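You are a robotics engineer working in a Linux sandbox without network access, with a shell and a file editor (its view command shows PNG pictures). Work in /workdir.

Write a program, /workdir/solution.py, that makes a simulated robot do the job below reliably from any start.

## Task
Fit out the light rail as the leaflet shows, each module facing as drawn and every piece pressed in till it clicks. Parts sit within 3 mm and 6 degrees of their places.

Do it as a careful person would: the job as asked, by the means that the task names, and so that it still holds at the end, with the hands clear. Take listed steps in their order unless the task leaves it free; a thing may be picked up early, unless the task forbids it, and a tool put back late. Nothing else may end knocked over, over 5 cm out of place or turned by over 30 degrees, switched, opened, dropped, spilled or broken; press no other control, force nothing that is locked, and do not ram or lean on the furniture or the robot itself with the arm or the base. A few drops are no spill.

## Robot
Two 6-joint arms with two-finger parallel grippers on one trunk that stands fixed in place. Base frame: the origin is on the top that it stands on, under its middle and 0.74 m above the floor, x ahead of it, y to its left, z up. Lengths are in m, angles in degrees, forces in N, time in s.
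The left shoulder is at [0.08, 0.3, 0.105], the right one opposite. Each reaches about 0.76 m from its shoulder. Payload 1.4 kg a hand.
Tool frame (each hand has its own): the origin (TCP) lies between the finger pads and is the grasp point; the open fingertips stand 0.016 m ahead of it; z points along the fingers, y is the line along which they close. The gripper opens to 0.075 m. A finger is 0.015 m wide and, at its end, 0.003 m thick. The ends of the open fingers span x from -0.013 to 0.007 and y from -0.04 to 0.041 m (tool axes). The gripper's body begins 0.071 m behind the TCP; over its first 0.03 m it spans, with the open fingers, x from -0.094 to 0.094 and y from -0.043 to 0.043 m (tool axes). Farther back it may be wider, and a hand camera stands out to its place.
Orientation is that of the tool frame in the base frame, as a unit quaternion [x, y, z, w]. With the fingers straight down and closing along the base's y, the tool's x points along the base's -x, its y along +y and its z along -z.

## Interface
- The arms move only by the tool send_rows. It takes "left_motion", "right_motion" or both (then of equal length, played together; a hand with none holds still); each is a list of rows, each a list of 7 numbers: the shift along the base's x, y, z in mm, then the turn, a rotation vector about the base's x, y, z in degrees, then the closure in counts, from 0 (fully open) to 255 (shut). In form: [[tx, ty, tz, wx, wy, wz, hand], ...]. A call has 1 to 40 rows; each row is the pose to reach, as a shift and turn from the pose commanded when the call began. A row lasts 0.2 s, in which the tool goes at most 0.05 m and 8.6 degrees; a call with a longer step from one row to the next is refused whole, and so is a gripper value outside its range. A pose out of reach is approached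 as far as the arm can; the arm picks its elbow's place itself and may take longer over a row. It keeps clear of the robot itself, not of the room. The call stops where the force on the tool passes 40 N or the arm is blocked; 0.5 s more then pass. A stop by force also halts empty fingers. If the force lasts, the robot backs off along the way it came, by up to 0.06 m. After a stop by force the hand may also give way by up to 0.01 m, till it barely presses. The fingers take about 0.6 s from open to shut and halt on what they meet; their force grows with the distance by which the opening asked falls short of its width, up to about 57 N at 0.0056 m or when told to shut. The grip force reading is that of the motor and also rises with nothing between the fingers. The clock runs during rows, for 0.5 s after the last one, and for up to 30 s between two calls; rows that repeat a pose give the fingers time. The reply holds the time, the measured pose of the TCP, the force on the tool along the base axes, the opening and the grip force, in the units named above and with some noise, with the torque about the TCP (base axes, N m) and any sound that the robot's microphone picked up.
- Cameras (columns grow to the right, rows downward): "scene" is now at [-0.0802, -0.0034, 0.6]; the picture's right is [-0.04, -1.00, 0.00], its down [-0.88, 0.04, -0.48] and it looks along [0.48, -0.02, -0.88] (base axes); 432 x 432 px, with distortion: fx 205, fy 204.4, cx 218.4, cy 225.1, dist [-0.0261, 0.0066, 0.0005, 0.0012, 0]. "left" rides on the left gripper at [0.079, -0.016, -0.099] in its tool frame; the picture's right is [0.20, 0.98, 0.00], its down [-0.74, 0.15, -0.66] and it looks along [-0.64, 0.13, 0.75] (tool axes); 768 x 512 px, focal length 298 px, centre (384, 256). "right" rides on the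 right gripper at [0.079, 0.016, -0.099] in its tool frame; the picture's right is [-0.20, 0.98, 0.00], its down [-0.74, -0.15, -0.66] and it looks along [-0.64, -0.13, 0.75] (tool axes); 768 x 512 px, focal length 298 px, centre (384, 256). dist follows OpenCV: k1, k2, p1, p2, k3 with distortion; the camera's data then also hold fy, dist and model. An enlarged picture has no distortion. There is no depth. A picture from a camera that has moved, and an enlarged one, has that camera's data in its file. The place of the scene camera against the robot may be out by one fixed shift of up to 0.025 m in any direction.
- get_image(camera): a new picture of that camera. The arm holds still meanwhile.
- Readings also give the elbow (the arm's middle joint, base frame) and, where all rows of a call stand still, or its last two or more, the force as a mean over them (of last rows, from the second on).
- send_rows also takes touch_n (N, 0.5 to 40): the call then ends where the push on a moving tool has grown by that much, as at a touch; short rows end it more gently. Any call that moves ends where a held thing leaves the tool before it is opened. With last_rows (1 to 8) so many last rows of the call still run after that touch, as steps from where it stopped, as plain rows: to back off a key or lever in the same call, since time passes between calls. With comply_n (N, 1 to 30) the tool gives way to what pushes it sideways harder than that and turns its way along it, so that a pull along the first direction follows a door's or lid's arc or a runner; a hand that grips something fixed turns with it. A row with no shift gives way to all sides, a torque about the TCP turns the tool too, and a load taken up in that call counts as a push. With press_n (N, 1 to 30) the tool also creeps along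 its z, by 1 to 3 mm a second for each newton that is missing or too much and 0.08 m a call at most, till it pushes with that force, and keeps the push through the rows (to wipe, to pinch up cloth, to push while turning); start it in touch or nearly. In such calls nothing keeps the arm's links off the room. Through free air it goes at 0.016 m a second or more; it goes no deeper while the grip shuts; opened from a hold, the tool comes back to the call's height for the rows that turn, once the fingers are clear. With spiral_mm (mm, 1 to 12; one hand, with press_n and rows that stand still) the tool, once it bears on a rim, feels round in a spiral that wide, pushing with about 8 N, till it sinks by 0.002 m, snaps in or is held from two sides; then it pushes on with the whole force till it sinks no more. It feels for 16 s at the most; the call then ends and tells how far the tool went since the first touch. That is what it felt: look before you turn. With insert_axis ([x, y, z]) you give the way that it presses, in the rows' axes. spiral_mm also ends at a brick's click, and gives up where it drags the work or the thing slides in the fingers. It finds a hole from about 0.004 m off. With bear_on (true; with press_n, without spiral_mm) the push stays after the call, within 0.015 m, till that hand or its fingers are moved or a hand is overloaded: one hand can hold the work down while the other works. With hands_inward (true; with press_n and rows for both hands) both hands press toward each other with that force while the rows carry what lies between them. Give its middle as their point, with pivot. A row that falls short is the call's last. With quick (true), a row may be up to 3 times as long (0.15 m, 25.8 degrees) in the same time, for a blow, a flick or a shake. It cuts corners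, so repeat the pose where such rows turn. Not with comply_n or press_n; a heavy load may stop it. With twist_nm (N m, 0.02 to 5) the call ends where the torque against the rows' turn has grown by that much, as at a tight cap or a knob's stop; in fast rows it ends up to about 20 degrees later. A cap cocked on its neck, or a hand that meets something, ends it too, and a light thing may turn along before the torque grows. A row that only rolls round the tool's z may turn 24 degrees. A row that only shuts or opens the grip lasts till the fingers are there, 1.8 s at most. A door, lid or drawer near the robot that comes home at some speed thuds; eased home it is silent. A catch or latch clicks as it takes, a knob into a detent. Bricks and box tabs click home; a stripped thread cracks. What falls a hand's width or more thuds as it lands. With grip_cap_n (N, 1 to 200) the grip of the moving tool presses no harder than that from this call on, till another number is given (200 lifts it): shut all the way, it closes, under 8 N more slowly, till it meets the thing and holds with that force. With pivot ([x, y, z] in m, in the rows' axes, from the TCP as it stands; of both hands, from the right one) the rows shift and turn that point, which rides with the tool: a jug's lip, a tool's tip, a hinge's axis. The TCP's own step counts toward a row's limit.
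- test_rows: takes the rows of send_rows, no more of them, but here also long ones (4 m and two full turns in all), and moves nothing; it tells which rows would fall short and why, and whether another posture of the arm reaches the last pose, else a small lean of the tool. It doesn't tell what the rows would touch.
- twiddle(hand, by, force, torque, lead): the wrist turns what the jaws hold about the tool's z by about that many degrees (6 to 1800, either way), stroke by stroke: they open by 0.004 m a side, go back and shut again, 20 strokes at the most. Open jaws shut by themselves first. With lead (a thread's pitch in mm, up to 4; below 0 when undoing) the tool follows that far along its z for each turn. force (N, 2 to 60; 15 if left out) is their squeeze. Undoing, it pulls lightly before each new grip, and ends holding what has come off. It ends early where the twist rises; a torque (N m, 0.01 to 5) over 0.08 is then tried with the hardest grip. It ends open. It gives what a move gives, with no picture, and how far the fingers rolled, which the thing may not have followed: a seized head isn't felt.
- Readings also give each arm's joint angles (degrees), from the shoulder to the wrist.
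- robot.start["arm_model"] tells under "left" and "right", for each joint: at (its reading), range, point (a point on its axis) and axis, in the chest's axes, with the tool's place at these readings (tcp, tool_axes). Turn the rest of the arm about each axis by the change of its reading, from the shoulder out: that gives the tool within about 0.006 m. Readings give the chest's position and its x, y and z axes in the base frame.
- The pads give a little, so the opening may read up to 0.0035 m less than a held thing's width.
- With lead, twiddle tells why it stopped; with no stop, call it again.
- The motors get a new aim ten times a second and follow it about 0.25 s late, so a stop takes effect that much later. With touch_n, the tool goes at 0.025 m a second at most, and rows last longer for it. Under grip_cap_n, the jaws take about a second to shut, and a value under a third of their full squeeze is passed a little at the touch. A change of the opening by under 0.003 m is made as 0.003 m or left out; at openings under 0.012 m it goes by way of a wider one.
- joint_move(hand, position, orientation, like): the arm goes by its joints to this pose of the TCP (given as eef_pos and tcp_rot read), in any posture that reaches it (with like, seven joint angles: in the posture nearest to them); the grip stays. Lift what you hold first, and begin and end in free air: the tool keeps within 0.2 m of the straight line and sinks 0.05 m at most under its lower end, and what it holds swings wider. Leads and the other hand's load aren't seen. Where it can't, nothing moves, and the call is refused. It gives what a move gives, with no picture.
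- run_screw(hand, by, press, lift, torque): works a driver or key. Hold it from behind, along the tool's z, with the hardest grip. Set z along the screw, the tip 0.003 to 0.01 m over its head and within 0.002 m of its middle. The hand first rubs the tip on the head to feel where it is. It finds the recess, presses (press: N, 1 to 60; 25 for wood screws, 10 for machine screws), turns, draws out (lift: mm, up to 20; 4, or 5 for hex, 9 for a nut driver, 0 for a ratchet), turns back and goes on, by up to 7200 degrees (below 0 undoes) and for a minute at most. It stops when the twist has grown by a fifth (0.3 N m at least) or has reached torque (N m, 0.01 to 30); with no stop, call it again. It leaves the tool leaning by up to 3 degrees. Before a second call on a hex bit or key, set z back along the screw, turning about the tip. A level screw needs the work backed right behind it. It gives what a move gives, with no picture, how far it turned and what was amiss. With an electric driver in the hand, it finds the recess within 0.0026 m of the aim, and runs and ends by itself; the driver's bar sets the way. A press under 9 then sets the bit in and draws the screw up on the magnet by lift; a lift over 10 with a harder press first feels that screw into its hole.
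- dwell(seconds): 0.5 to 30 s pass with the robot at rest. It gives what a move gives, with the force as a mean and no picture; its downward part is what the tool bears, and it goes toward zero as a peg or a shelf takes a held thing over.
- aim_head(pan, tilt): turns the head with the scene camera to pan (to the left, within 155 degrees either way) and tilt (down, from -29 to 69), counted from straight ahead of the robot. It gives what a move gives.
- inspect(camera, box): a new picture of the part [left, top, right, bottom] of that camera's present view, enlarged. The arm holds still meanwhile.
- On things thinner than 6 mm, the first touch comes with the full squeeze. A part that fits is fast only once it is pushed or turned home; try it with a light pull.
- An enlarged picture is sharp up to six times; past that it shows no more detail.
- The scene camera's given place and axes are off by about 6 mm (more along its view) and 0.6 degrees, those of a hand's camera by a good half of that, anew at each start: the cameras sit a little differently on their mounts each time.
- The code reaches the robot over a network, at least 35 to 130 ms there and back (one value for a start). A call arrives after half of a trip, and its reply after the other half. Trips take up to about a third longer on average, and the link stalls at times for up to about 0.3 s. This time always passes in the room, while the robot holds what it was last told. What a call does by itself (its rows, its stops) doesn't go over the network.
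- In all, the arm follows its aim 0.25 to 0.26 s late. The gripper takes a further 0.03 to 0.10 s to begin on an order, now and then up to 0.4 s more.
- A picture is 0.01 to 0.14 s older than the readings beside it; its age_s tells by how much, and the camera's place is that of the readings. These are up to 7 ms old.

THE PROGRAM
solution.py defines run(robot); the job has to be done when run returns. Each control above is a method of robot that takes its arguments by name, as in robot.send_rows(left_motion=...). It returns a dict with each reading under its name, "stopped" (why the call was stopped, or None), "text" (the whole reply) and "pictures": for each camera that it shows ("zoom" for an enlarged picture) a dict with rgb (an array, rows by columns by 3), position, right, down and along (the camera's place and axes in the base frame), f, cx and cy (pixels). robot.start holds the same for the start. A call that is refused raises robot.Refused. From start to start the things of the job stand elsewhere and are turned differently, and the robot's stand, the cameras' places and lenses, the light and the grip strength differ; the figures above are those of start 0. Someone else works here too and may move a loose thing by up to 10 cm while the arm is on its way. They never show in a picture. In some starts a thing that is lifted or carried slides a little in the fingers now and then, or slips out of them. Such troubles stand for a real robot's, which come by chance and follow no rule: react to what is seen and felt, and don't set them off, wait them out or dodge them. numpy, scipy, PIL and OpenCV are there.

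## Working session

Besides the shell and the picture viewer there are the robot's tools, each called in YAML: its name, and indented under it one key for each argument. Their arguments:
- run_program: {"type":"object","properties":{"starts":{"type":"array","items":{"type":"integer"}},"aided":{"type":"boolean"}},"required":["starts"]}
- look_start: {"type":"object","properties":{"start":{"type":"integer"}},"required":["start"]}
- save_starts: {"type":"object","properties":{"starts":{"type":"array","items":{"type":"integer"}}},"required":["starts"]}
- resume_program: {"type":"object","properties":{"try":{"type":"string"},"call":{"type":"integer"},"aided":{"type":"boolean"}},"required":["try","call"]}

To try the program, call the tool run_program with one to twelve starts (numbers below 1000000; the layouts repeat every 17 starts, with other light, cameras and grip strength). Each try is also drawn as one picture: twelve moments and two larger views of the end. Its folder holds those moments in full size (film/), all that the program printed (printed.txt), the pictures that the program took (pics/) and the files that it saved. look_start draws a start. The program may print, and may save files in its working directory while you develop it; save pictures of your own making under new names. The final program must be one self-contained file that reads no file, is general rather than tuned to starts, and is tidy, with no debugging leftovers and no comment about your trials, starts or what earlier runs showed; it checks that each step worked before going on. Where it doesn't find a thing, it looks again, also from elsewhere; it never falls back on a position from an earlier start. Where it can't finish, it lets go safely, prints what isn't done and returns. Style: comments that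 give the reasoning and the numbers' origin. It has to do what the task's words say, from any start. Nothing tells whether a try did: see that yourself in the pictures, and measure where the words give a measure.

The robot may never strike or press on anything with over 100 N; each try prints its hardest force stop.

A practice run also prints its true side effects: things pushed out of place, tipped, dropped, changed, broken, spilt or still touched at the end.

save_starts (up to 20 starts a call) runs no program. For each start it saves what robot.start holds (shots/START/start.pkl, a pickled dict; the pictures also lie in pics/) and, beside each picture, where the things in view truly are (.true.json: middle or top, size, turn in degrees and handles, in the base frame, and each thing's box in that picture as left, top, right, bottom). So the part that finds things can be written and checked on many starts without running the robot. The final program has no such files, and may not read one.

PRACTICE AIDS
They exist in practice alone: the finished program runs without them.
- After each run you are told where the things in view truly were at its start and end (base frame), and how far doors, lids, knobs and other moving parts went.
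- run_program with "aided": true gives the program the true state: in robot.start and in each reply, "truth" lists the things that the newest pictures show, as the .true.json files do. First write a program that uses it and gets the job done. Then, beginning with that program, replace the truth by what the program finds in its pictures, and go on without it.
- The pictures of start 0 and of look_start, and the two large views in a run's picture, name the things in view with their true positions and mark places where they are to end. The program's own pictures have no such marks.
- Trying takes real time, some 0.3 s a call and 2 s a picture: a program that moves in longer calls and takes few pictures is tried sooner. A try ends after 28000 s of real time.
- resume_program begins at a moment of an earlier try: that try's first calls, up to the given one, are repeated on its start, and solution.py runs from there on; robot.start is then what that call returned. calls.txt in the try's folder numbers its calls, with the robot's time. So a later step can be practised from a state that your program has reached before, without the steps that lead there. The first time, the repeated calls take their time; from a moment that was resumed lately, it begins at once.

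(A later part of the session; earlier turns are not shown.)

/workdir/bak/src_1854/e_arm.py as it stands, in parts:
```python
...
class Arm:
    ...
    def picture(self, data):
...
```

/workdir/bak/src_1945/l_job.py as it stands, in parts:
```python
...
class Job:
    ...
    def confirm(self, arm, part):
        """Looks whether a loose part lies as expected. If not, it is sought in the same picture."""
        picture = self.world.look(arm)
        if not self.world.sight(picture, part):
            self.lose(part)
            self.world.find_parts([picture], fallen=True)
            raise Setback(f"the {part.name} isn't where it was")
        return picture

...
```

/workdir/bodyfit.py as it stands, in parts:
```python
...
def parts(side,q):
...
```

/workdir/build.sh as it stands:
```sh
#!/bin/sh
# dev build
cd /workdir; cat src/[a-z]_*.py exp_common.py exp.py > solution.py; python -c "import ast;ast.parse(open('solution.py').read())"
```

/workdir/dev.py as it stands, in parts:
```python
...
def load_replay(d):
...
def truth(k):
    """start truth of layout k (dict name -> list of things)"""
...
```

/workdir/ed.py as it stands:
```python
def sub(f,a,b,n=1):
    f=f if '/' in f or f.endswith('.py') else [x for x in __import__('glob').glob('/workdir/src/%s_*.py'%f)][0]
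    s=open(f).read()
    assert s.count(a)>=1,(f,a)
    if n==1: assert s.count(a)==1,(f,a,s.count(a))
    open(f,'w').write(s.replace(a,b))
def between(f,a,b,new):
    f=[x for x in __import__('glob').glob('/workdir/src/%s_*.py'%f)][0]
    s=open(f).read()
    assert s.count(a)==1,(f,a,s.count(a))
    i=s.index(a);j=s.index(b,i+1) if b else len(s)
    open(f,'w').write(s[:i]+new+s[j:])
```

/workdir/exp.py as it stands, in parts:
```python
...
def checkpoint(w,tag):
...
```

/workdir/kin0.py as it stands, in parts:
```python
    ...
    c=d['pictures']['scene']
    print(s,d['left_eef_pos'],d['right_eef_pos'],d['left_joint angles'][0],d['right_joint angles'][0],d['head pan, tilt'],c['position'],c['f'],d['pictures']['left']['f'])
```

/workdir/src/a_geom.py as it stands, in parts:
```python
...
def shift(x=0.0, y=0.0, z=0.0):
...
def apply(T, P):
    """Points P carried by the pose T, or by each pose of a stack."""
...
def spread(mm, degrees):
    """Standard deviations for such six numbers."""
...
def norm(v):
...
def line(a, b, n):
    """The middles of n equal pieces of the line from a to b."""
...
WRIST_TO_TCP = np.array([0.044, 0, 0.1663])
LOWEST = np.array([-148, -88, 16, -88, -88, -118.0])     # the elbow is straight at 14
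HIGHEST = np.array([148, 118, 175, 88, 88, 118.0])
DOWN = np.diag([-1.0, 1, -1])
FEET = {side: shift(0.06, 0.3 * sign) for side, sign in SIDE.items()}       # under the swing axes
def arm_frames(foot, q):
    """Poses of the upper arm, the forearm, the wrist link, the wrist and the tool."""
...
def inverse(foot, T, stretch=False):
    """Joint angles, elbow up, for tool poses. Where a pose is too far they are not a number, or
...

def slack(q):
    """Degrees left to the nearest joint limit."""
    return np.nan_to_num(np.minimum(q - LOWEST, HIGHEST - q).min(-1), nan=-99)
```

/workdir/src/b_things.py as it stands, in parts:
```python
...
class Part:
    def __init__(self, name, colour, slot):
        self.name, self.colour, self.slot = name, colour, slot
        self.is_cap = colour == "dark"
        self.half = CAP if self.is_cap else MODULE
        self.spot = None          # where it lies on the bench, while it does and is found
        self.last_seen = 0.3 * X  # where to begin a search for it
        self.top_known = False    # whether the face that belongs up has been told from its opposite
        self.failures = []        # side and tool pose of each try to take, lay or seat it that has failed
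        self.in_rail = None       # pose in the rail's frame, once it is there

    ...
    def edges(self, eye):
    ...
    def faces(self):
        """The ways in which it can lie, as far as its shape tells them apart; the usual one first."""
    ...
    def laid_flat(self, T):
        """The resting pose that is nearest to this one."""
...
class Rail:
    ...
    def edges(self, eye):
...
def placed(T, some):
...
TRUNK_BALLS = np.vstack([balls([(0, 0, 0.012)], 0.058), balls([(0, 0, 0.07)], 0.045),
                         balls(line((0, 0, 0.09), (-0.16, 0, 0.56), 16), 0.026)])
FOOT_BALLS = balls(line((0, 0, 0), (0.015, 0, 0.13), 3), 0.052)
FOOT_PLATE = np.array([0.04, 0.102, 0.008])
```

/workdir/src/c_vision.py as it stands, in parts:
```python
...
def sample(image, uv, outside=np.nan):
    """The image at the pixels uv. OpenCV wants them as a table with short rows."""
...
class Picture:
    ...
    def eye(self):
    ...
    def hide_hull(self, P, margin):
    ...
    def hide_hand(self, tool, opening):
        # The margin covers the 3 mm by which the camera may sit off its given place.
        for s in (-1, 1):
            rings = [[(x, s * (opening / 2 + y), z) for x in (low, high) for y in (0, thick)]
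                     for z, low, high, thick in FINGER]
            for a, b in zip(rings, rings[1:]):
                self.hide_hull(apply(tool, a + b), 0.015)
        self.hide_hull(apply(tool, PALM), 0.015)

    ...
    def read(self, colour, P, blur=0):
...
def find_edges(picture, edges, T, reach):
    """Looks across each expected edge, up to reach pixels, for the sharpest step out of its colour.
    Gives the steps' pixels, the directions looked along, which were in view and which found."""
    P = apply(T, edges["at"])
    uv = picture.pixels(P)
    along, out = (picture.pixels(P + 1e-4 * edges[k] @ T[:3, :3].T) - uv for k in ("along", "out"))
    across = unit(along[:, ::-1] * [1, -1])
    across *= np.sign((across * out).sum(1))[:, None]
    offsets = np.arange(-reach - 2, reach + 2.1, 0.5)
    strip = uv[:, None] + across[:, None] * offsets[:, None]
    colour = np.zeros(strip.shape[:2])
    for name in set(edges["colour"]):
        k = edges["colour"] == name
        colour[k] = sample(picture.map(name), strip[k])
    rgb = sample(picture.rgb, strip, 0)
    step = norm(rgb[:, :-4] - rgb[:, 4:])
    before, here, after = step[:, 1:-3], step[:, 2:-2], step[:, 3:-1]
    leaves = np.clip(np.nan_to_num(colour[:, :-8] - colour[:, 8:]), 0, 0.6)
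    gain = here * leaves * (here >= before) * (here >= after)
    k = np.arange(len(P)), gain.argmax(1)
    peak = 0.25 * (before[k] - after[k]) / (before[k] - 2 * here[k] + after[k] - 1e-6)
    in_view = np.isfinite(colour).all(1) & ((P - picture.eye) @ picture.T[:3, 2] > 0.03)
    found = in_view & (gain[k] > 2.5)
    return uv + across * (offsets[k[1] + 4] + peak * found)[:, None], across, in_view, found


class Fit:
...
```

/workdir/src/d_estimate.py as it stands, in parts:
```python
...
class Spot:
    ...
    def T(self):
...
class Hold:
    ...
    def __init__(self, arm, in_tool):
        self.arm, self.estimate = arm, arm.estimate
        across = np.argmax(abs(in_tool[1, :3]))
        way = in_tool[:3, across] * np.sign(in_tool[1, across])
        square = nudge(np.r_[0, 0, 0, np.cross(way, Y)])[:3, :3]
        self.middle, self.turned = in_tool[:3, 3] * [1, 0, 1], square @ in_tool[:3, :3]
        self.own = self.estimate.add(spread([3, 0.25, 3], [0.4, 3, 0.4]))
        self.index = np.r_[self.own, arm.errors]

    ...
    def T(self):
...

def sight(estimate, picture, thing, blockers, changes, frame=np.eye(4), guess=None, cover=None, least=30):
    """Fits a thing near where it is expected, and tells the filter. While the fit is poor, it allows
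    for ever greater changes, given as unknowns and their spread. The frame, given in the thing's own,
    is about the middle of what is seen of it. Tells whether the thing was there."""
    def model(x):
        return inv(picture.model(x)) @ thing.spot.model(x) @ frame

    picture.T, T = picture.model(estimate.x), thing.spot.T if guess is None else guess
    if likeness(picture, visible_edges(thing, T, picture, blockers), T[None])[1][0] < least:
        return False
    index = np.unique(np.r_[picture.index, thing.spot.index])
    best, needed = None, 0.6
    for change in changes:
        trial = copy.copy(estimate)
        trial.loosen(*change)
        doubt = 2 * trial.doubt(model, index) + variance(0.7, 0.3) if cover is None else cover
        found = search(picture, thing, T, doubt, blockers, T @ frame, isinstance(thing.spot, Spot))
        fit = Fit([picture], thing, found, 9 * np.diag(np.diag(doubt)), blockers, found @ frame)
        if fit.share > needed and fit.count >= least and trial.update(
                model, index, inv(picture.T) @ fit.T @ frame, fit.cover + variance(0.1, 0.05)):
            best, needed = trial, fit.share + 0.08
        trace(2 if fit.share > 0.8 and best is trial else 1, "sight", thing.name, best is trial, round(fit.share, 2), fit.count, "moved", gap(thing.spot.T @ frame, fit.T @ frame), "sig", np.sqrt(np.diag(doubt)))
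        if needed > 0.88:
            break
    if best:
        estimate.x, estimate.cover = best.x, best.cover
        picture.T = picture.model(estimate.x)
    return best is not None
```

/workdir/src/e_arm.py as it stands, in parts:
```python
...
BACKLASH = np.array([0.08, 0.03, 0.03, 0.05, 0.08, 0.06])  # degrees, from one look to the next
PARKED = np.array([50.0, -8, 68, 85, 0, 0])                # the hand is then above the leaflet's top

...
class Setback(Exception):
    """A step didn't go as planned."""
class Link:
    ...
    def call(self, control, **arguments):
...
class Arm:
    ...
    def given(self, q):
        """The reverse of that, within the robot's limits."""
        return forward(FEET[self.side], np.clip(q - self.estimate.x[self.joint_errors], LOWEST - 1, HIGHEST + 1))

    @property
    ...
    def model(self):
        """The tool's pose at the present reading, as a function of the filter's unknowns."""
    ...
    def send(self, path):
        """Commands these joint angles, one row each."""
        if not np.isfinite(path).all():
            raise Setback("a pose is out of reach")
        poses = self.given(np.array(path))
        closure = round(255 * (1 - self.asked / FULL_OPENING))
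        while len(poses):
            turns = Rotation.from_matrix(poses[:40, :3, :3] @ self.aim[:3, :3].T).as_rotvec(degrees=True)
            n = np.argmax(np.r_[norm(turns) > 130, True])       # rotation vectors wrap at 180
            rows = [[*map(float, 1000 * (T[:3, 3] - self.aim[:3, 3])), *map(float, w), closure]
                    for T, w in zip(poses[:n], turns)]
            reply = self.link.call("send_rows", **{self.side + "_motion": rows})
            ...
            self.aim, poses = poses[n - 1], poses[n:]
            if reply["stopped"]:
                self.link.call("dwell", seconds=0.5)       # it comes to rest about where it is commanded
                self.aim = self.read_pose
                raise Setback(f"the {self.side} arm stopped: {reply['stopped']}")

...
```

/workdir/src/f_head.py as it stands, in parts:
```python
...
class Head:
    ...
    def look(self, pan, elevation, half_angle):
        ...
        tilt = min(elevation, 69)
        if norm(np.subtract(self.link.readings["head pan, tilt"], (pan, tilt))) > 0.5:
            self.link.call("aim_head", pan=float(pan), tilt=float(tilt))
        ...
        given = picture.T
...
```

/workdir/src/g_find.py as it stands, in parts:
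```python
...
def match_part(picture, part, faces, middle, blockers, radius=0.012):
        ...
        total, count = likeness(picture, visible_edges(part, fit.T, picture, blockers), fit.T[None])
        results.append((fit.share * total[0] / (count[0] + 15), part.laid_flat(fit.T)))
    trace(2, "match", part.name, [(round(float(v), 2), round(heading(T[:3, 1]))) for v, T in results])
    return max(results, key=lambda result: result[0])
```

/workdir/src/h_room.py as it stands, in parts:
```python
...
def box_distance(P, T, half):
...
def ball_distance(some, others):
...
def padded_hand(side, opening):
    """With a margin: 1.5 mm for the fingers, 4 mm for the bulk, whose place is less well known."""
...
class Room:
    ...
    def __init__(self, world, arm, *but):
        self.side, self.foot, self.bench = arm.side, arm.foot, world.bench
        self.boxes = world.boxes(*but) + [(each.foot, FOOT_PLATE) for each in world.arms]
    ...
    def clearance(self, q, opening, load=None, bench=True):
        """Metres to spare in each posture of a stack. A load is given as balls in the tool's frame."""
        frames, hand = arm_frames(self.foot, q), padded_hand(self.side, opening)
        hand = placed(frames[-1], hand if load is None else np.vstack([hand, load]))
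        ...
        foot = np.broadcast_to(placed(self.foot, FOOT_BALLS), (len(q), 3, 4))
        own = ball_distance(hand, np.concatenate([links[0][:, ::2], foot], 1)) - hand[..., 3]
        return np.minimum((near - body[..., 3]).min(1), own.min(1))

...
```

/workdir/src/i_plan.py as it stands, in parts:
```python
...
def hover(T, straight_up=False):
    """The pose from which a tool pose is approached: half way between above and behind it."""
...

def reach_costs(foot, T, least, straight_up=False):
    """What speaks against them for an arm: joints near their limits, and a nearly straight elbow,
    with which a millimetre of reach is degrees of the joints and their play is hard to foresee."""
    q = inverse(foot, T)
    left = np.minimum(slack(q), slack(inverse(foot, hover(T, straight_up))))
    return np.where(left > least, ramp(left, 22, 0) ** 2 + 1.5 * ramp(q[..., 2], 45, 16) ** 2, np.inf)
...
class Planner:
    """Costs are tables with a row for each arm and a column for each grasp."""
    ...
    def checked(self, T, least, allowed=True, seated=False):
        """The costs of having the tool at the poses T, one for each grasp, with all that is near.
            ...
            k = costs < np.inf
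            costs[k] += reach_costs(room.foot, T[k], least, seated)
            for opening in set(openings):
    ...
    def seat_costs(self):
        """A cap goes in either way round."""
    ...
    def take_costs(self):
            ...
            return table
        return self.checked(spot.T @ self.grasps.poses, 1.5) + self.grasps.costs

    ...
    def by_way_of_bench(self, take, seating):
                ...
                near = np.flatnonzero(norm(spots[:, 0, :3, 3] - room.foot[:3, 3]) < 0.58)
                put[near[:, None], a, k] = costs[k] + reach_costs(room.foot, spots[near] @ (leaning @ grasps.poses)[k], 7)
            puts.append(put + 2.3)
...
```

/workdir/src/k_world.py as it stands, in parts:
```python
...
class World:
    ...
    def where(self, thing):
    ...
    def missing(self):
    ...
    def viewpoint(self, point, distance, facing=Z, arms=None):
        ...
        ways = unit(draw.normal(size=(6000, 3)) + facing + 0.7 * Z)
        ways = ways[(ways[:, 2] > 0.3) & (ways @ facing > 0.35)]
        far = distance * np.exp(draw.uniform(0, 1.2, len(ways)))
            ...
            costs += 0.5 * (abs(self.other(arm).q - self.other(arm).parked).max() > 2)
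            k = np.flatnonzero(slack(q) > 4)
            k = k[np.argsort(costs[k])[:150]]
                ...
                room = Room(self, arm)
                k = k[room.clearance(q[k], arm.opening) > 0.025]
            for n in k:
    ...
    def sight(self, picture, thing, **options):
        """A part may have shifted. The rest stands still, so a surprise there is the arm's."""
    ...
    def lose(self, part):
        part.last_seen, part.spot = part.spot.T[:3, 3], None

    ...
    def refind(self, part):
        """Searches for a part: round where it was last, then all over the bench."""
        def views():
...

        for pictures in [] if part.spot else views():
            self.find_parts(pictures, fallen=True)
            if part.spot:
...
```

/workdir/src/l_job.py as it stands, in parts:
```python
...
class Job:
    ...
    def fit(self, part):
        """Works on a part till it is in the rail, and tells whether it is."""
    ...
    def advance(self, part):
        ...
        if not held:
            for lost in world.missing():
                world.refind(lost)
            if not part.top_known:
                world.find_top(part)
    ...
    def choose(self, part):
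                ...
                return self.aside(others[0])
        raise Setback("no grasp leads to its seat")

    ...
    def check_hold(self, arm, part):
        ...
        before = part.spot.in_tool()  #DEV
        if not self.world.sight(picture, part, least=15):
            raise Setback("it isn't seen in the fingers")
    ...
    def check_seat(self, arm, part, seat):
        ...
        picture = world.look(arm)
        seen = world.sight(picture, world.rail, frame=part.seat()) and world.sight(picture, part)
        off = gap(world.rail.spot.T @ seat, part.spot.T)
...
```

```bash
cd /workdir && export OMP_NUM_THREADS=1 && cat > bodyfit2.py <<'E'
src=open('/workdir/bodyfit.py').read().split("if __name__")[0];exec(src)
def feats(side,q):
    P=parts(side,q);hand=np.concatenate([P['fing'],P['bulk'],P['link']],1);body=np.concatenate(list(P.values()),1)
    r=hand[...,3]
    d={'trunk':(ball_distance(body,TRUNK_BALLS)-body[...,3]).min(1),
       'foot':(ball_distance(hand,placed(FEET[side],FOOT_BALLS))-r).min(1),
       'plate':(box_distance(hand[...,:3],FEET[side],FOOT_PLATE)-r).min(1),
       'up':(ball_distance(hand,P['up'])-r).min(1),
       'fore':(ball_distance(np.concatenate([P['fing'],P['bulk'][:,:9],P['bulk'][:,-1:]],1),P['fore'])-np.concatenate([P['fing'],P['bulk'][:,:9],P['bulk'][:,-1:]],1)[...,3]).min(1),
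       'z':(hand[...,2]-r).min(1)}
    return np.array(list(d.values())).T*1000
free=np.vstack([feats(s,p[8:k] if k is not None else p[8:]) for s,p,k in D if k is None or k>8])
print('free min',free.min(0).round(), np.percentile(free,1,axis=0).round())
bad=np.array([feats(s,p[k:k+1])[0] for s,p,k in D if k is not None]);qs=np.array([p[k] for s,p,k in D if k is not None])
ex=bad[:,:4].min(1)
for i in np.argsort(-ex)[:40]: print(bad[i].round(),qs[i].round())
for j,n in enumerate(['trunk','foot','plate','up']):
    k=bad[:,:4].argmin(1)==j
    if k.any(): print(n,k.sum(),np.percentile(bad[k,j],[0,25,50,75,90,100]).round())
E
python bodyfit2.py | cut -c1-120
```

```text
Counter({"the arm would meet the robot's body": 252})
free min [-17. -11.  -5.  -3.  68. -16.] [-4.  9. 25.  8. 73. -5.]
[244.  38.  40.  41.  97.  48.] [ 52.  -4. 131.  73.  15. -30.]
[232.  48.  37.  42. 105.  45.] [116. -12. 134.  70. -13.  31.]
[235.  46.  36.  38. 104.  44.] [-75.  -8. 131.  71.   9. -16.]
[243.  38.  38.  35. 103.  46.] [-102.   -6.  134.   71.   17.  -38.]
[159.  35.  36.  41. 105.  43.] [ 90. -28. 139.  63.   5.  51.]
[211.  46.  39.  32. 105.  46.] [ 71. -14. 133.  68.   8. -30.]
[226.  43.  30.  34. 105.  38.] [-106.  -12.  135.   69.    7.  -18.]
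[195.  37.  30.  40. 105.  38.] [112. -25. 140.  65.  -1.  30.]
[161.  26.  30.  37. 105.  38.] [ 60. -25. 141.  64.   5. -66.]
[142.  43.  25.  79. 102.  15.] [ 49. -35. 158.  18. -17. -19.]
[186.  25.  28.  32. 103.  36.] [-117.  -33.  143.   64.   17.   74.]
[180.  37.  19.  47. 105.  24.] [ 97. -24. 142.  59.   3.  66.]
[152.  19.  40.  28. 106.  48.] [-79. -27. 139.  67.  -2. -59.]
[196.  30.  19.  43. 104.  26.] [-97. -19. 143.  61.  13. -61.]
[249.  43.  17.  53.  93.  13.] [-104.    7.  138.   64.   31.  -34.]
[243.  43.  17.  52.  91.  11.] [-131.    7.  139.   63.   32.  -35.]
[246.  39.  16.  23. 105.  22.] [-96.  -1. 133.  68.   9. -10.]
[224.  16.  34.  16. 106.  41.] [-135.  -31.  142.   68.    1.  -43.]
[241.  43.  45.  15. 101.  51.] [-86.  -7. 130.  74.   2.  -6.]
[77. 15. 32. 36. 82. 40.] [-30. -38. 161.  48. -40. 104.]
[126.  15.  45.  20. 105.  53.] [ 81. -34. 140.  69.   5.  45.]
[169.  15.  48.  23. 105.  56.] [ 53. -23. 136.  71.   9. -41.]
[156.  13.  59.  17. 105.  67.] [-116.  -49.  141.   74.   -9.  -30.]
[238.  45.  12.  43. 105.  19.] [104.  -9. 137.  63.  -6.  25.]
[12. 56. 12. 86. 92.  3.] [ 62.  -8. 149.  45.  30. -78.]
[244.  42.  47.  11.  98.  53.] [ 63.  -6. 129.  76.  -1.   2.]
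[246.  49.  45.   9.  98.  51.] [-89.  -3. 127.  75.  -5.   9.]
[122.  14.   8.  39. 100.  16.] [-45. -38. 150.  58. -24. -67.]
[246.  30.  27.   8. 106.  31.] [-75.  -2. 132.  71.   2.  -3.]
[221.  13.  57.   7. 106.  64.] [136. -36. 138.  74.   1.  46.]
[233.   9.  49.   7.  96.  57.] [138. -18. 141.  74. -23.  43.]
[181.   9.  72.   7. 103.  80.] [123. -44. 137.  78.  -6. -31.]
[219.  26.  37.   7. 101.  45.] [-115.  -16.  137.   72.  -11.   22.]
[184.   7.  24.  24. 105.  24.] [ 70. -19. 143.  65. -11.  43.]
[182.   6.  10.  31. 105.  14.] [ 23. -29. 149.  62.   7. -70.]
[151.  20.  52.   6. 106.  55.] [-52. -28. 137.  70.  -2.  26.]
[256.  48.   5.  36.  98.   4.] [ 68.  17. 130.  70.  23. -23.]
[171.   5.  59.  13. 103.  66.] [-112.  -35.  143.   74.   19.  -71.]
[160.   5.  48.  14. 105.  56.] [-39. -29. 141.  73. -13.  62.]
[153.   5.  19.   6. 103.   8.] [ 47.  -1. 143.  65. -16.  24.]
trunk 121 [-31. -16. -12.  -8.  -4.   3.]
foot 66 [-20.  -6.  -2.   4.  15.  38.]
plate 16 [-9. 11. 17. 26. 33. 37.]
up 49 [-10.  -4.  -2.   3.   8.  35.]
```

```bash
cd /workdir && export OMP_NUM_THREADS=1 && cat > bodyfit3.py <<'E'
src=open('/workdir/bodyfit2.py').read().split("free=np")[0];exec(src)
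from scipy.optimize import differential_evolution
bad=[(s,p[k]) for s,p,k in D if k is not None and feats(s,p[k:k+1])[0,0]>20]
free=[(s,q) for s,p,k in D for q in (p[max(8,k-3):k] if k is not None else p[-3:])]
free=[(s,q) for s,q in free if feats(s,q[None])[0,1]<90]
print(len(bad),len(free))
def pts(L):
    out=[]
    for s,q in L:
        q=q.copy();q[0]=0
        fr=arm_frames(np.eye(4),q)
        out.append(fr[-1])
    return np.array(out),np.array([q for s,q in L])
Tb,qb=pts(bad);Tf,qf=pts(free)
# model: a capsule in the tool frame against a capsule on the swing axis, and against the upper arm
def segd(P,a,b):
    t=np.clip(((P-a)*(b-a)).sum(-1)/((b-a)**2).sum(-1),0,1)
    return norm(P-a-t[...,None]*(b-a))
def d(x,T,q):
    P=apply(T,line([x[0],0,x[1]],[x[2],0,x[3]],8))
    return segd(P,np.array([x[4],0,0]),np.array([x[5],0,x[6]])).min(1)-x[7]
def f(x): return (np.maximum(d(x,Tb,qb)+.001,0).sum()+np.maximum(.001-d(x,Tf,qf),0).sum())
r=differential_evolution(f,[(-.1,.1),(-.2,.02),(-.1,.1),(-.2,.02),(-.05,.05),(-.05,.1),(0.02,.35),(0.03,.2)],seed=0,maxiter=150,tol=1e-4)
print(r.x,r.fun,(d(r.x,Tb,qb)>0).sum(),(d(r.x,Tf,qf)<0).sum(),np.sort(d(r.x,Tb,qb))[-10:],np.sort(d(r.x,Tf,qf))[:10])
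import pickle
tr=pickle.load(open('truths.pkl','rb'))
m=[]
for k in range(17):
    for t in tr[k]:
        if 'module' in t['name'] or 'cap' in t['name']:
            c=np.array(t['centre']);m.append((min(norm(c[:2]-F[:2,3]) for F in FEET.values()),norm(c[:2]),k,t['name']))
print(sorted(m)[:8]);print(sorted(m,key=lambda a:a[1])[:8]);print(sorted(m)[-8:])
E
python bodyfit3.py | cut -c1-1200
```

```text
Counter({"the arm would meet the robot's body": 252})
130 478
[ 0.03 -0.12 -0.04 -0.04  0.02  0.07  0.09  0.07] 1.3876814540265299 68 64 [0.02 0.02 0.03 0.03 0.03 0.03 0.03 0.03 0.03 0.03] [-0.02 -0.02 -0.02 -0.02 -0.02 -0.02 -0.02 -0.01 -0.01 -0.01]
[(np.float64(0.12983451005029442), np.float64(0.4241898160022233), 11, 'green light module'), (np.float64(0.13280060240827224), np.float64(0.23924046480476502), 2, 'yellow light module'), (np.float64(0.1328834075421006), np.float64(0.29580060851864387), 4, 'white light module'), (np.float64(0.1359154148726332), np.float64(0.4341808379005227), 2, 'end cap'), (np.float64(0.14047063750122302), np.float64(0.4096486299256962), 10, 'white light module'), (np.float64(0.1506950563223625), np.float64(0.26020953095534377), 12, 'green light module'), (np.float64(0.1543308135143465), np.float64(0.18670297265978386), 14, 'green light module'), (np.float64(0.15512897859523217), np.float64(0.2458149710656371), 0, 'end cap')]
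[(np.float64(0.2145809870421888), np.float64(0.09340770846134702), 4, 'end cap'), (np.float64(0.27684833393033087), np.float64(0.10938464243210744), 13, 'feed module'), (np.float64(0.22031114361284584), np.float64(0.11669190203266035), 4, 'feed module'), (np.float64(0.19104188022525323), np.float64(0.12254386969571346), 9, 'white light module'), (np.float64(0.20355343278854326), np.float64(0.12261321299109652), 15, 'white light module'), (np.float64(0.26086394921491163), np.float64(0.1234908903522847), 0, 'yellow light module'), (np.float64(0.2899275771636772), np.float64(0.12416923934694937), 1, 'red light module'), (np.float64(0.1804272706660498), np.float64(0.12551493934986385), 16, 'feed module')]
[(np.float64(0.5912875780870084), np.float64(0.7004434309778342), 1, 'green light module'), (np.float64(0.6168703267300186), np.float64(0.7594267574954151), 8, 'yellow light module'), (np.float64(0.6221012779282807), np.float64(0.7598223476576614), 12, 'yellow light module'), (np.float64(0.622434735534578), np.float64(0.8866707393390175), 3, 'red light module'), (np.float64(0.6523840893216205), np.float64(0.8973098684401059), 9, 'yellow light module'), (np.float64(0.656323091167757), np.float64(0.8326583933402701), 1, 'feed module'), (np.float64(0.678392953972843), np.float64(0.8466977028432284), 13, 'end cap'), (np.float64(0.6800838183635897), np.float64(0.8288027509606855), 0, 'feed module')]
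```

```bash
cd /workdir && grep -n "" runs/026_start34/log.txt | tail -70 | cut -c1-200
```

```text
122:  @call 321
123:purple module: it didn't enter its slot
124:HELD True 2.6 [514.46 346.08  20.  ] 15
125:miss [1.18 1.13 35.38 | 0.10 -0.01 0.24]
126:miss [-0.10 0.38 12.35 | -0.03 0.04 0.00]
127:miss [0.46 0.09 5.19 | -0.18 -0.20 0.15]
128:press 12 False [-1.8, -0.9, 14.9] [0.45 0.99 2.97 | -0.05 -0.14 0.32]
129:press 16 False [-0.3, -0.4, 18.8] [0.28 1.29 2.56 | -0.01 -0.04 0.33]
130:['heard: snap']
131:press 20 True [-2.6, -0.5, 18.9] [-0.88 1.43 -2.20 | 0.17 0.39 0.21]
132:seat True [0.64 -0.03 -0.64 | -0.80 -0.37 -0.19]
133:== purple module True call 337 clock 491 real 314
134:ribs 7.01 0.37 0.6 0.8 0.18
135:PLAN first end cap left False 5.1 tilt -30 44 elbow [151. 141.]
136:sight first end cap True 0.72 39 moved [0.46 -1.45 0.68 | -1.04 0.29 0.34] sig [1.96 3.16 2.76 | 1.68 0.68 0.80]
137:take [-7.22  1.25 33.27]
138:take [-7.32 -0.58 32.23]
139:take [-7.87 -4.21 31.4 ]
140:take [-8.29 -6.47 31.02]
141:sight first end cap False 0.74 28 moved [-0.03 -0.01 0.32 | 0.04 -0.00 -0.17] sig [1.02 1.01 0.97 | 0.55 0.60 0.64]
142:sight first end cap False 0.74 28 moved [-0.02 0.02 0.32 | -0.17 0.13 -0.42] sig [1.02 8.54 8.54 | 11.33 0.60 0.64]
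143:  unseen first end cap 356
144:take [-8.91 -8.73 31.23]
145:sight first end cap False 0.68 26 moved [-0.50 -0.02 -0.16 | 0.33 -0.02 0.05] sig [1.10 1.22 1.15 | 0.58 0.62 0.66]
146:sight first end cap False 0.71 27 moved [-0.70 -0.05 -0.23 | 0.23 0.02 -0.19] sig [1.10 8.57 8.56 | 11.33 0.62 0.66]
147:  unseen first end cap 358
148:take [ -8.89 -10.88  30.7 ]
149:  @call 358
150:first end cap: the fingers don't get round it
151:PLAN first end cap left False 5.2 tilt 40 -34 elbow [149. 123.]
152:  @call 363
153:first end cap: send_rows was refused: row 1 steps farther than a row can; nothing moved
154:PLAN first end cap right False 5.8 tilt -35 47 elbow [ 83. 120.]
155:  @call 363
156:first end cap: send_rows was refused: row 1 steps farther than a row can; nothing moved
157:PLAN first end cap right False 6.2 tilt 50 -40 elbow [ 82. 122.]
158:  @call 363
159:first end cap: send_rows was refused: row 1 steps farther than a row can; nothing moved
160:PLAN first end cap left False 6.6 tilt 35 -39 elbow [148. 122.]
161:  @call 363
162:first end cap: send_rows was refused: row 1 steps farther than a row can; nothing moved
163:PLAN first end cap left False 6.6 tilt -25 49 elbow [151. 144.]
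164:  @call 363
165:first end cap: send_rows was refused: the rows must be a list of 1 to 40 entries
166:PLAN first end cap right False 7.4 tilt -35 47 elbow [ 83. 120.]
167:  @call 363
168:first end cap: send_rows was refused: row 1 steps farther than a row can; nothing moved
169:PLAN first end cap right False 7.8 tilt 50 -40 elbow [ 82. 122.]
170:  @call 363
171:first end cap: send_rows was refused: row 1 steps farther than a row can; nothing moved
172:PLAN first end cap left False 8.0 tilt 30 -44 elbow [148. 121.]
173:  @call 363
174:first end cap: send_rows was refused: row 1 steps farther than a row can; nothing moved
175:PLAN first end cap left False 8.1 tilt -30 44 elbow [151. 141.]
176:  @call 363
177:first end cap: send_rows was refused: the rows must be a list of 1 to 40 entries
178:PLAN first end cap left False 8.0 tilt 0 0 elbow [147. 119.]
179:  @call 363
180:first end cap: send_rows was refused: the rows must be a list of 1 to 40 entries
181:PLAN first end cap left False 7.7 tilt 0 0 elbow [142. 123.]
182:  @call 363
183:first end cap: send_rows was refused: row 1 steps farther than a row can; nothing moved
184:PLAN first end cap left False 8.9 tilt 45 -37 elbow [149. 122.]
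185:  @call 363
186:first end cap: send_rows was refused: row 1 steps farther than a row can; nothing moved
187:PLAN first end cap left False 8.7 tilt -10 -10 elbow [132. 129.]
188:  @call 364
189:first end cap: send_rows was refused: row 1 steps farther than a row can; nothing moved
190:== first end cap False call 364 clock 544 real 355
191:  @call 364
```

```bash
cd /workdir && export OMP_NUM_THREADS=1 && cat > bodyfit4.py <<'E'
src=open('/workdir/bodyfit2.py').read().split("free=np")[0];exec(src)
from scipy.optimize import differential_evolution
bad=[(s,p[k]) for s,p,k in D if k is not None and feats(s,p[k:k+1])[0,0]>20]
free=[(s,q) for s,p,k in D for q in (p[max(8,k-3):k] if k is not None else p[-3:])]
free=[(s,q) for s,q in free if feats(s,q[None])[0,1]<120]
def pts(L):
    out=[];up=[]
    for s,q in L:
        P=parts(s,q[None]);h=np.concatenate([P['fing'],P['bulk'],P['link']],1)[0];h[:,:3]-=FEET[s][:3,3];out.append(h)
        f=feats(s,q[None])[0];up.append(min(f[1],f[3])/1000)
    return np.array(out),np.array(up)
Hb,ub=pts(bad);Hf,uf=pts(free)
def d(x,H,u):
    return np.minimum((box_distance(H[...,:3],shift(x[0]),x[1:4])-H[...,3]).min(1),u-x[4])
def f(x): return (np.maximum(d(x,Hb,ub)+.001,0).sum()+np.maximum(.001-d(x,Hf,uf),0).sum())
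r=differential_evolution(f,[(-.03,.03),(.02,.1),(.05,.15),(0.0,.12),(-.03,.03)],seed=0,maxiter=40,popsize=10,tol=1e-3)
np.set_printoptions(precision=4)
print(r.x,r.fun,(d(r.x,Hb,ub)>0).sum(),(d(r.x,Hf,uf)<0).sum(),np.sort(d(r.x,Hb,ub))[-10:],np.sort(d(r.x,Hf,uf))[:10])
E
python bodyfit4.py | cut -c1-1200
```

```text
Counter({"the arm would meet the robot's body": 252})
[-0.0008  0.0271  0.1055  0.0588 -0.0003] 0.3202111172111372 33 37 [0.005  0.0056 0.006  0.0065 0.0074 0.0074 0.0077 0.0093 0.0107 0.0158] [-0.0104 -0.0101 -0.0095 -0.0087 -0.0082 -0.0044 -0.0037 -0.0036 -0.0034 -0.0032]
```

```bash
cd /workdir && cut -c1-170 runs/026_start37/log.txt | grep -v "^  @call" | head -70; cat fv.py; python fv.py a37 2 0.45 - runs/026_start37/fail_30_red.jpg runs/026_start37/fail_96_rail.jpg
```

```text
  unseen red module 30
sight rail True 0.79 395 moved [5.93 -5.13 3.46 | -3.50 -0.39 -0.03] sig [10.17 9.02 5.37 | 1.25 1.06 0.80]
sight rail False 0.79 395 moved [5.94 -5.16 3.43 | -3.53 -0.38 -0.03] sig [16.80 14.67 11.02 | 1.92 2.03 1.79]
sight rail False 0.58 214 moved [-6.46 8.58 -8.70 | 0.98 -0.33 0.74] sig [7.52 10.42 9.81 | 1.32 1.69 1.31]
sight rail False 0.58 214 moved [-6.46 8.52 -8.67 | 0.96 -0.32 0.76] sig [11.36 14.48 14.16 | 1.74 2.70 1.91]
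  unseen rail 96
arrow {}
sight rail True 0.74 129 moved [1.92 -6.95 5.75 | 0.19 -0.36 -0.24] sig [8.78 9.90 8.96 | 1.43 1.80 1.45]
sight rail False 0.74 129 moved [1.92 -6.96 5.75 | 0.19 -0.36 -0.25] sig [12.92 13.10 12.95 | 1.86 2.75 2.01]
arrow {180: np.float32(0.81002355)}
== survey call 101 clock 236 real 118
PLAN feed module left True 1.1 tilt 10 10 elbow [86. 68.]
take [0.54 1.07 0.41]
grip 0.039 55.2
HELD True 1.1 [497.73 367.92  20.  ] 10
miss [1.65 -0.82 32.06 | 0.54 -0.62 -0.17]
miss [-1.00 -0.60 13.54 | 0.26 0.13 -0.01]
miss [1.23 -0.20 9.13 | -0.18 -0.07 0.09]
miss [0.06 1.05 13.69 | 0.13 -0.03 -0.04]
miss [-0.46 0.84 13.26 | 0.07 0.02 0.02]
miss [-0.13 -0.18 4.88 | 0.27 0.16 0.01]
['heard: snap']
press 12 True [0.2, -0.1, 11.8] [0.02 -0.73 -0.66 | 0.09 -0.00 0.17]
seat True [-0.69 -0.14 -0.21 | -0.08 0.34 0.40]
== feed module True call 170 clock 374 real 185
PLAN green module left True 1.1 tilt 15 15 elbow [79. 92.]
take [-0.89 -0.64  1.64]
take [ 0.2  -0.12 -0.94]
grip 0.039 56.4
HELD True 1.2 [453.99 324.33  20.  ] 15
sight green module False 0.79 80 moved [-0.05 0.04 -2.86 | 0.22 0.02 0.17] sig [0.85 0.73 0.83 | 0.57 0.67 0.47]
sight green module True 0.77 79 moved [0.16 0.27 -2.69 | 1.36 -0.06 -0.11] sig [4.32 0.73 4.32 | 0.57 8.50 0.47]
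sight green module False 0.76 77 moved [-0.08 0.05 -2.88 | 0.34 0.18 0.13] sig [9.93 0.73 9.93 | 0.57 28.29 0.47]
hold [0.18 0.06 -2.68 | 0.49 0.04 -0.01]
sight green module True 0.78 80 moved [-0.08 0.07 0.12 | 0.30 0.90 -0.19] sig [0.85 0.72 0.83 | 0.50 0.75 0.43]
sight green module False 0.78 80 moved [-0.09 0.07 0.11 | 0.27 0.94 -0.18] sig [4.32 0.72 4.32 | 0.50 8.51 0.44]
sight green module False 0.78 80 moved [-0.08 0.07 0.13 | 0.26 0.94 -0.18] sig [9.93 0.72 9.93 | 0.50 28.29 0.46]
miss [0.10 -0.08 35.90 | 0.24 0.07 -0.05]
sight rail True 0.79 115 moved [1.04 1.35 -0.24 | -0.14 0.28 -0.27] sig [1.61 1.67 1.44 | 0.54 0.48 0.45]
sight rail False 0.78 114 moved [1.04 1.35 -0.25 | -0.16 0.29 -0.27] sig [8.74 8.87 9.16 | 1.66 1.71 1.65]
miss [-0.01 0.38 11.73 | 0.37 0.50 0.19]
miss [0.32 0.13 6.12 | 0.21 0.06 0.29]
press 12 False [0.4, -0.7, 13.7] [0.44 -0.70 3.17 | 0.03 -0.11 0.42]
['heard: snap']
press 16 True [-2.0, -0.5, 15.0] [0.53 -1.01 -0.90 | -0.11 -0.43 0.43]
sight rail True 0.8 163 moved [-0.03 1.47 0.99 | 0.32 0.02 -0.13] sig [3.04 3.08 2.82 | 0.67 0.63 0.62]
sight rail False 0.8 163 moved [-0.02 1.47 1.03 | 0.32 0.00 -0.12] sig [9.53 9.63 9.45 | 1.70 1.76 1.71]
seat True [0.14 0.17 -0.29 | 0.09 0.20 -0.01]
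== green module True call 196 clock 412 real 209
red module: no grasp leads to its seat
red module: no grasp leads to its seat
red module: no grasp leads to its seat
red module: no grasp leads to its seat
red module: no grasp leads to its seat
red module: no grasp leads to its seat
red module: no grasp leads to its seat
red module: no grasp leads to its seat
red module: no grasp leads to its seat
red module: no grasp leads to its seat
red module: no grasp leads to its seat
red module: no grasp leads to its seat
red module: no grasp leads to its seat
red module: no grasp leads to its seat
== red module False call 196 clock 412 real 275
# python fv.py out cols scale x0,y0,x1,y1 files... (crop in original pixels of 2x fail pictures)
import sys,cv2,os
out,cols,scale,c=sys.argv[1:5];fs=[]
for f in sys.argv[5:]:
    im=cv2.imread(f)
    if c!='-': x0,y0,x1,y1=[2*int(v) for v in c.split(',')];im=im[y0:y1,x0:x1]
    im=(255*(im/255.)**0.75).astype('uint8');n='/tmp/'+f.split('start')[-1].replace('/fail','').replace('.jpg','')[:14]+'.png';cv2.imwrite(n,im);fs.append(n)
os.system('python /workdir/montage.py /workdir/v/%s.png %s %s '%(out,cols,scale)+' '.join(fs))
```

View /workdir/v/a37.png

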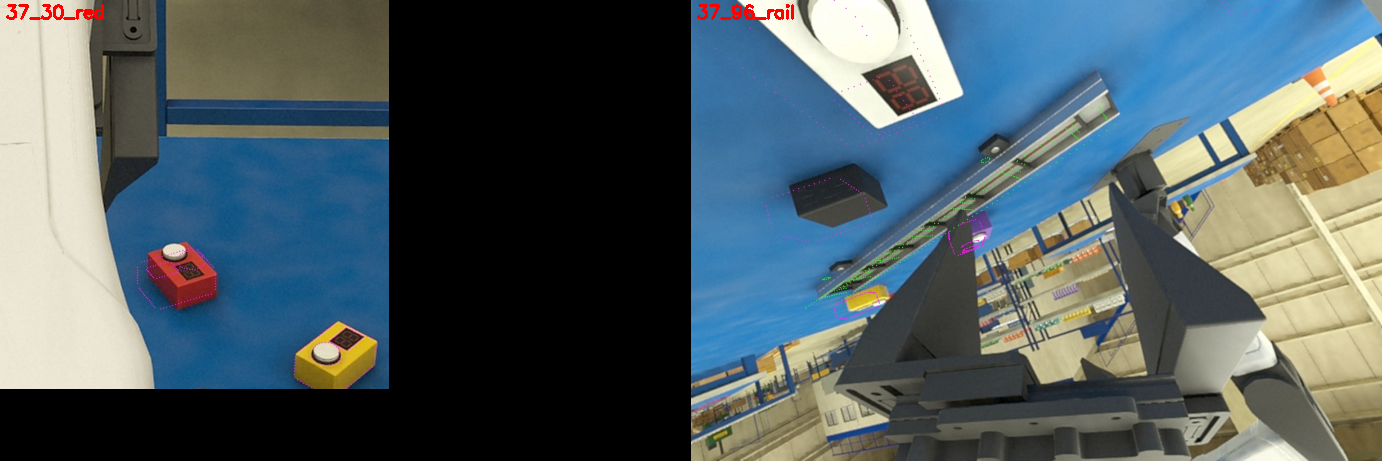

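```bash
cd /workdir && export OMP_NUM_THREADS=1 && cat > ck.py <<'E'
# helpers: load a checkpoint
exec(open('/workdir/dev.py').read());exec(open('/workdir/exp.py').read())
LEVEL=int(os.environ.get('L',0));OUT=sys.stdout;T0=time.time();checkpoint(None,'')
def load(d,n): return pickle.load(open(f'/workdir/runs/{d}/ck_{n}.pkl','rb'))
E
SRC=bak/src_1945 python - <<'E'
exec(open('/workdir/ck.py').read())
w=load('026_start37',196);p=w.parts[2]
print(p.spot.T.round(3),[t for t in truth(37) if 'red' in t['name']])
P=Planner(w,p);t=P.take_costs();print(np.sort(t.ravel())[:5]);s=P.seat_costs();print(np.sort(s.ravel())[:5])
print(w.leaflet.spot.T.round(3))
for q in w.parts: print(q.name,w.where(q)[:3,3].round(3))
E
```

```text
[[-0.27 -0.96 -0.    0.53]
 [-0.96  0.27  0.    0.72]
 [ 0.    0.   -1.    0.01]
 [ 0.    0.    0.    1.  ]] [{'name': 'red light module', 'centre': [0.523, 0.716, 0.016], 'size': [0.058, 0.04, 0.032], 'yaw': 74.0, 'tilt': 0, 'foot_top_z': [0.0, 0.033]}]
[1.17 3.38  inf  inf  inf]
[0.83 0.85 0.93 1.02 1.08]
[[-0.64  0.77  0.    0.65]
 [-0.77 -0.64  0.   -0.03]
 [ 0.    0.    1.    0.  ]
 [ 0.    0.    0.    1.  ]]
feed module [0.5  0.37 0.02]
green module [0.45 0.32 0.02]
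red module [0.53 0.72 0.01]
white module [0.38 0.04 0.01]
yellow module [0.54 0.55 0.01]
purple module [0.34 0.33 0.01]
first end cap [0.19 0.02 0.01]
second end cap [0.43 0.15 0.01]
```

```bash
cd /workdir && export OMP_NUM_THREADS=1 && python - <<'E'
exec(open('/workdir/dev.py').read())
import collections
c=collections.Counter()
for d in sorted(glob.glob('runs/02[56]_start*')):
    for name,args,r in load_replay(d):
        t=r.get('text','')
        for l in t.split('\n'):
            if l.split(':')[0] in ('clock','left_eef_pos','right_eef_pos') or l.startswith(('left_','right_','chest','head pan')): continue
            c[re.sub(r'-?[\d.]+','N',l)[:260]]+=1
for k,v in c.most_common(30): print(v,k)
E
```

```text
948 left joints allow a turn about the tool's z of: [N, N]
781 taken
398 right joints allow a turn about the tool's z of: [N, N]
210 N times; it has an f, cx and cy of its own
118 stops so far: N, the hardest at N N
37 heard: snap
14 
8 left hand out of reach, approached as far as the arm can: row N (row N: the arm would meet the robot's body; short by N m and N degrees)
5 heard: pop
3 left hand out of reach, approached as far as the arm can: row N (row N: joint N at its end (N is at the shoulder); short by N m and N degrees)
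1 stopped in row N (left hand): the held thing left the tool; the commanded pose is now the measured one
1 stopped in row N (left hand): the force on the tool passed its limit at N N (the readings are from after the stop); the commanded pose is now the measured one
```

```bash
cd /workdir && export OMP_NUM_THREADS=1 && python - <<'E'
exec(open('/workdir/dev.py').read())
for d in sorted(glob.glob('runs/02[56]_start*')):
    for i,(name,args,r) in enumerate(load_replay(d)):
        t=r.get('text','')
        for l in t.split('\n'):
            if 'pop' in l or 'left the tool' in l or 'joint 4' in l: print(d,i,l[:200],r.get('left_eef_pos'),r.get('left_gripper_width'))
E
grep -n -B6 -A6 "pop" runs/026*/log.txt | cut -c1-170 | head -60
```

```text
runs/025_start36 163 heard: pop [0.232, -0.1181, 0.0855] 0.039
runs/025_start37 249 stopped in row 7 (left hand): the held thing left the tool; the commanded pose is now the measured one [0.3384, 0.462, 0.0994] 0.0
runs/025_start37 250 left hand out of reach, approached as far as the arm can: row 15 (row 15: joint 4 at its end (1 is at the shoulder); short by 0.01 m and 3.0 degrees) [0.2332, 0.4978, 0.3051] 0.0
runs/025_start37 461 left hand out of reach, approached as far as the arm can: row 22 (row 22: joint 4 at its end (1 is at the shoulder); short by 0.007 m and 1.0 degrees) [0.2345, 0.4871, 0.3101] 0.048
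runs/025_start37 563 heard: pop [0.523, 0.3981, 0.0903] 0.0389
runs/025_start37 579 heard: pop [0.5228, 0.3978, 0.0872] 0.0389
runs/025_start37 612 heard: pop [0.519, 0.3969, 0.0842] 0.0389
runs/025_start37 651 heard: pop [0.5179, 0.3972, 0.0768] 0.039
runs/026_start34 361 left hand out of reach, approached as far as the arm can: row 1 (row 1: joint 4 at its end (1 is at the shoulder); short by 0.044 m and 6.0 degrees) [0.1416, 0.1558, 0.166] 0.0561
```

```bash
cd /workdir && python - <<'E'
from ed import *
# limits on readings, parked posture, falling short
sub('e','PARKED = np.array([50.0, -8, 68, 85, 0, 0])','PARKED = np.array([50.0, -8, 68, 80, 0, 0])')
sub('e','''np.clip(q - self.estimate.x[self.joint_errors], LOWEST - 1, HIGHEST + 1))
''','''np.clip(q - self.estimate.x[self.joint_errors], LOWEST, HIGHEST))

    def slack(self, q):
        """Degrees left to the nearest joint limit."""
        q = q - self.estimate.x[self.joint_errors]
        return np.nan_to_num(np.minimum(q - LOWEST, HIGHEST - q).min(-1), nan=-99)
''')
between('a','\n\ndef slack(q):',None,'')
sub('a','''LOWEST = np.array([-148, -88, 16, -88, -88, -118.0])     # the elbow is straight at 14
HIGHEST = np.array([148, 118, 175, 88, 88, 118.0])''','''LOWEST = np.array([-147, -87, 15, -87, -87, -117.0])     # a degree inside the stops
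HIGHEST = np.array([147, 117, 174, 87, 87, 117.0])''')
sub('e','''            if reply["stopped"]:
                self.link.call("dwell", seconds=0.5)       # it comes to rest about where it is commanded
                self.aim = self.read_pose
                raise Setback(f"the {self.side} arm stopped: {reply['stopped']}")''',
'''            if reply["stopped"] or "out of reach" in reply["text"]:
                self.link.call("dwell", seconds=0.5)       # it comes to rest about where it is commanded
                self.aim = self.read_pose
                raise Setback(f"the {self.side} arm stopped: {reply['stopped'] or 'out of reach'}")''')
sub('i','''def reach_costs(foot, T, least, straight_up=False):''','''def reach_costs(arm, T, least, straight_up=False):''')
sub('i','''    q = inverse(foot, T)
    left = np.minimum(slack(q), slack(inverse(foot, hover(T, straight_up))))''','''    q = inverse(arm.foot, T)
    left = np.minimum(arm.slack(q), arm.slack(inverse(arm.foot, hover(T, straight_up))))''')
sub('i','reach_costs(room.foot, T[k], least, seated)','reach_costs(room.arm, T[k], least, seated)')
sub('i','reach_costs(room.foot, spots[near]','reach_costs(room.arm, spots[near]')
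sub('i','self.checked(spot.T @ self.grasps.poses, 1.5)','self.checked(spot.T @ self.grasps.poses, 1)')
sub('k','k = np.flatnonzero(slack(q) > 4)','k = np.flatnonzero(arm.slack(q) > 4)')
sub('h','self.side, self.foot, self.bench = arm.side, arm.foot, world.bench','self.arm, self.foot, self.bench = arm, arm.foot, world.bench')
sub('h','padded_hand(self.side, opening)','padded_hand(self.arm.side, opening)')
sub('h','''        own = ball_distance(hand, np.concatenate([links[0][:, ::2], foot], 1)) - hand[..., 3]
''','''        own = np.minimum(ball_distance(hand, np.concatenate([links[0][:, ::2], foot], 1)),
                         box_distance(hand[..., :3], self.foot, FOOT_GUARD)) - hand[..., 3]
''')
sub('b','FOOT_PLATE = np.array([0.04, 0.102, 0.008])','''FOOT_PLATE = np.array([0.04, 0.102, 0.008])
FOOT_GUARD = np.array([0.033, 0.11, 0.064])       # the robot itself keeps its hand out of this box''')
# safer viewpoints
sub('k','ways = ways[(ways[:, 2] > 0.3) & (ways @ facing > 0.35)]','ways = ways[(ways[:, 2] > 0.45) & (ways @ facing > 0.35)]')
sub('k','k = k[room.clearance(q[k], arm.opening) > 0.025]','k = k[room.clearance(q[k], arm.opening) > 0.035]')
E
tail -5 src/a_geom.py; grep -n "slack(" src/*.py
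```

```text
    cosine = (out ** 2 + up ** 2 - a * a - b * b) / (2 * a * b)
    bend = np.where((cosine < 1) | stretch, np.arccos(np.clip(cosine, -1, 1)), np.nan)
    shoulder = np.degrees(np.arctan2(out, up) - np.arctan2(b * np.sin(bend), a + b * np.cos(bend)))
    elbow = np.degrees(bend + np.arctan2(FOREARM[2], FOREARM[0]))
    return np.stack([swing, shoulder, elbow, pitch + 180 - shoulder - elbow, aside, roll], -1)
src/e_arm.py:72:    def slack(self, q):
src/i_plan.py:59:    left = np.minimum(arm.slack(q), arm.slack(inverse(arm.foot, hover(T, straight_up))))
src/k_world.py:68:            k = np.flatnonzero(arm.slack(q) > 4)
```

```bash
cd /workdir && python - <<'E'
from ed import *
sub('g','''        results.append((fit.share * total[0] / (count[0] + 15), part.laid_flat(fit.T)))
''','''        quality = fit.share * total[0] / (count[0] + 15)
        if face is not part.faces()[0]:         # then the face that is up is a plain one
            up = face.T @ Z * part.half + np.mgrid[-2:3, -2:3, :1].reshape(3, -1).T @ face * part.half / 3
            quality *= 0.9 * (1 - np.nanmean(np.r_[0, 1 - picture.read(part.colour, apply(fit.T, up))]))
        results.append((quality, part.laid_flat(fit.T)))
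''')
sub('c','''    found = in_view & (gain[k] > 2.5)
''','''    found = in_view & (gain[k] > 2.5)
    # No edge can show where a thing has its own colour behind it, as a cap has in the rail's floor.
    in_view &= found | ~((colour.min(1) > 0.5) & edges["outline"] & (sample(picture.rail, uv, 0) > 0))
''')
sub('c','''        # The margin covers the 3 mm by which the camera may sit off its given place.
''','')
sub('c','self.hide_hull(apply(tool, a + b), 0.015)','self.hide_hull(apply(tool, a + b), 0.01)')
sub('d','spread([3, 0.25, 3], [0.4, 3, 0.4])','spread([1.2, 0.25, 1.2], [0.4, 1.5, 0.4])')
sub('d','guess=None, cover=None, least=30):','guess=None, cover=None):')
sub('d','''    picture.T, T = picture.model(estimate.x), thing.spot.T if guess is None else guess
''','''    picture.T, T = picture.model(estimate.x), thing.spot.T if guess is None else guess
    least = 12 if isinstance(thing.spot, Hold) else 18 if thing.colour == "dark" else 30       # edge points
''')
sub('d','best, needed = trial, fit.share + 0.08','best, needed = trial, fit.share + 0.05 + 3 / fit.count')
sub('l','self.world.sight(picture, part, least=15)','self.world.sight(picture, part)')
sub('l','world.sight(picture, part, least=15)','world.sight(picture, part)')
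sub('l','''            for lost in world.missing():
                world.refind(lost)
''','''            # Any part that has gone astray may lie in the way, so each gets one search at once.
            for lost in world.missing():
                if lost is part or not lost.sought:
                    world.refind(lost)
''')
sub('b','''        self.top_known = False ''','''        self.sought = False       # whether there has been a search since it was last seen
        self.top_known = False ''')
sub('k','''part.last_seen, part.spot = part.spot.T[:3, 3], None''','''part.last_seen, part.spot, part.sought = part.spot.T[:3, 3], None, False''')
sub('k','''        for pictures in [] if part.spot else views():
''','''        part.sought = True
        for pictures in [] if part.spot else views():
''')
sub('l','''        raise Setback("no grasp leads to its seat")''','''        world.lose(part)        # it may have been seen wrongly
        raise Setback("no grasp leads to its seat")''')
E
./build.sh
```

```text
(no output)
```

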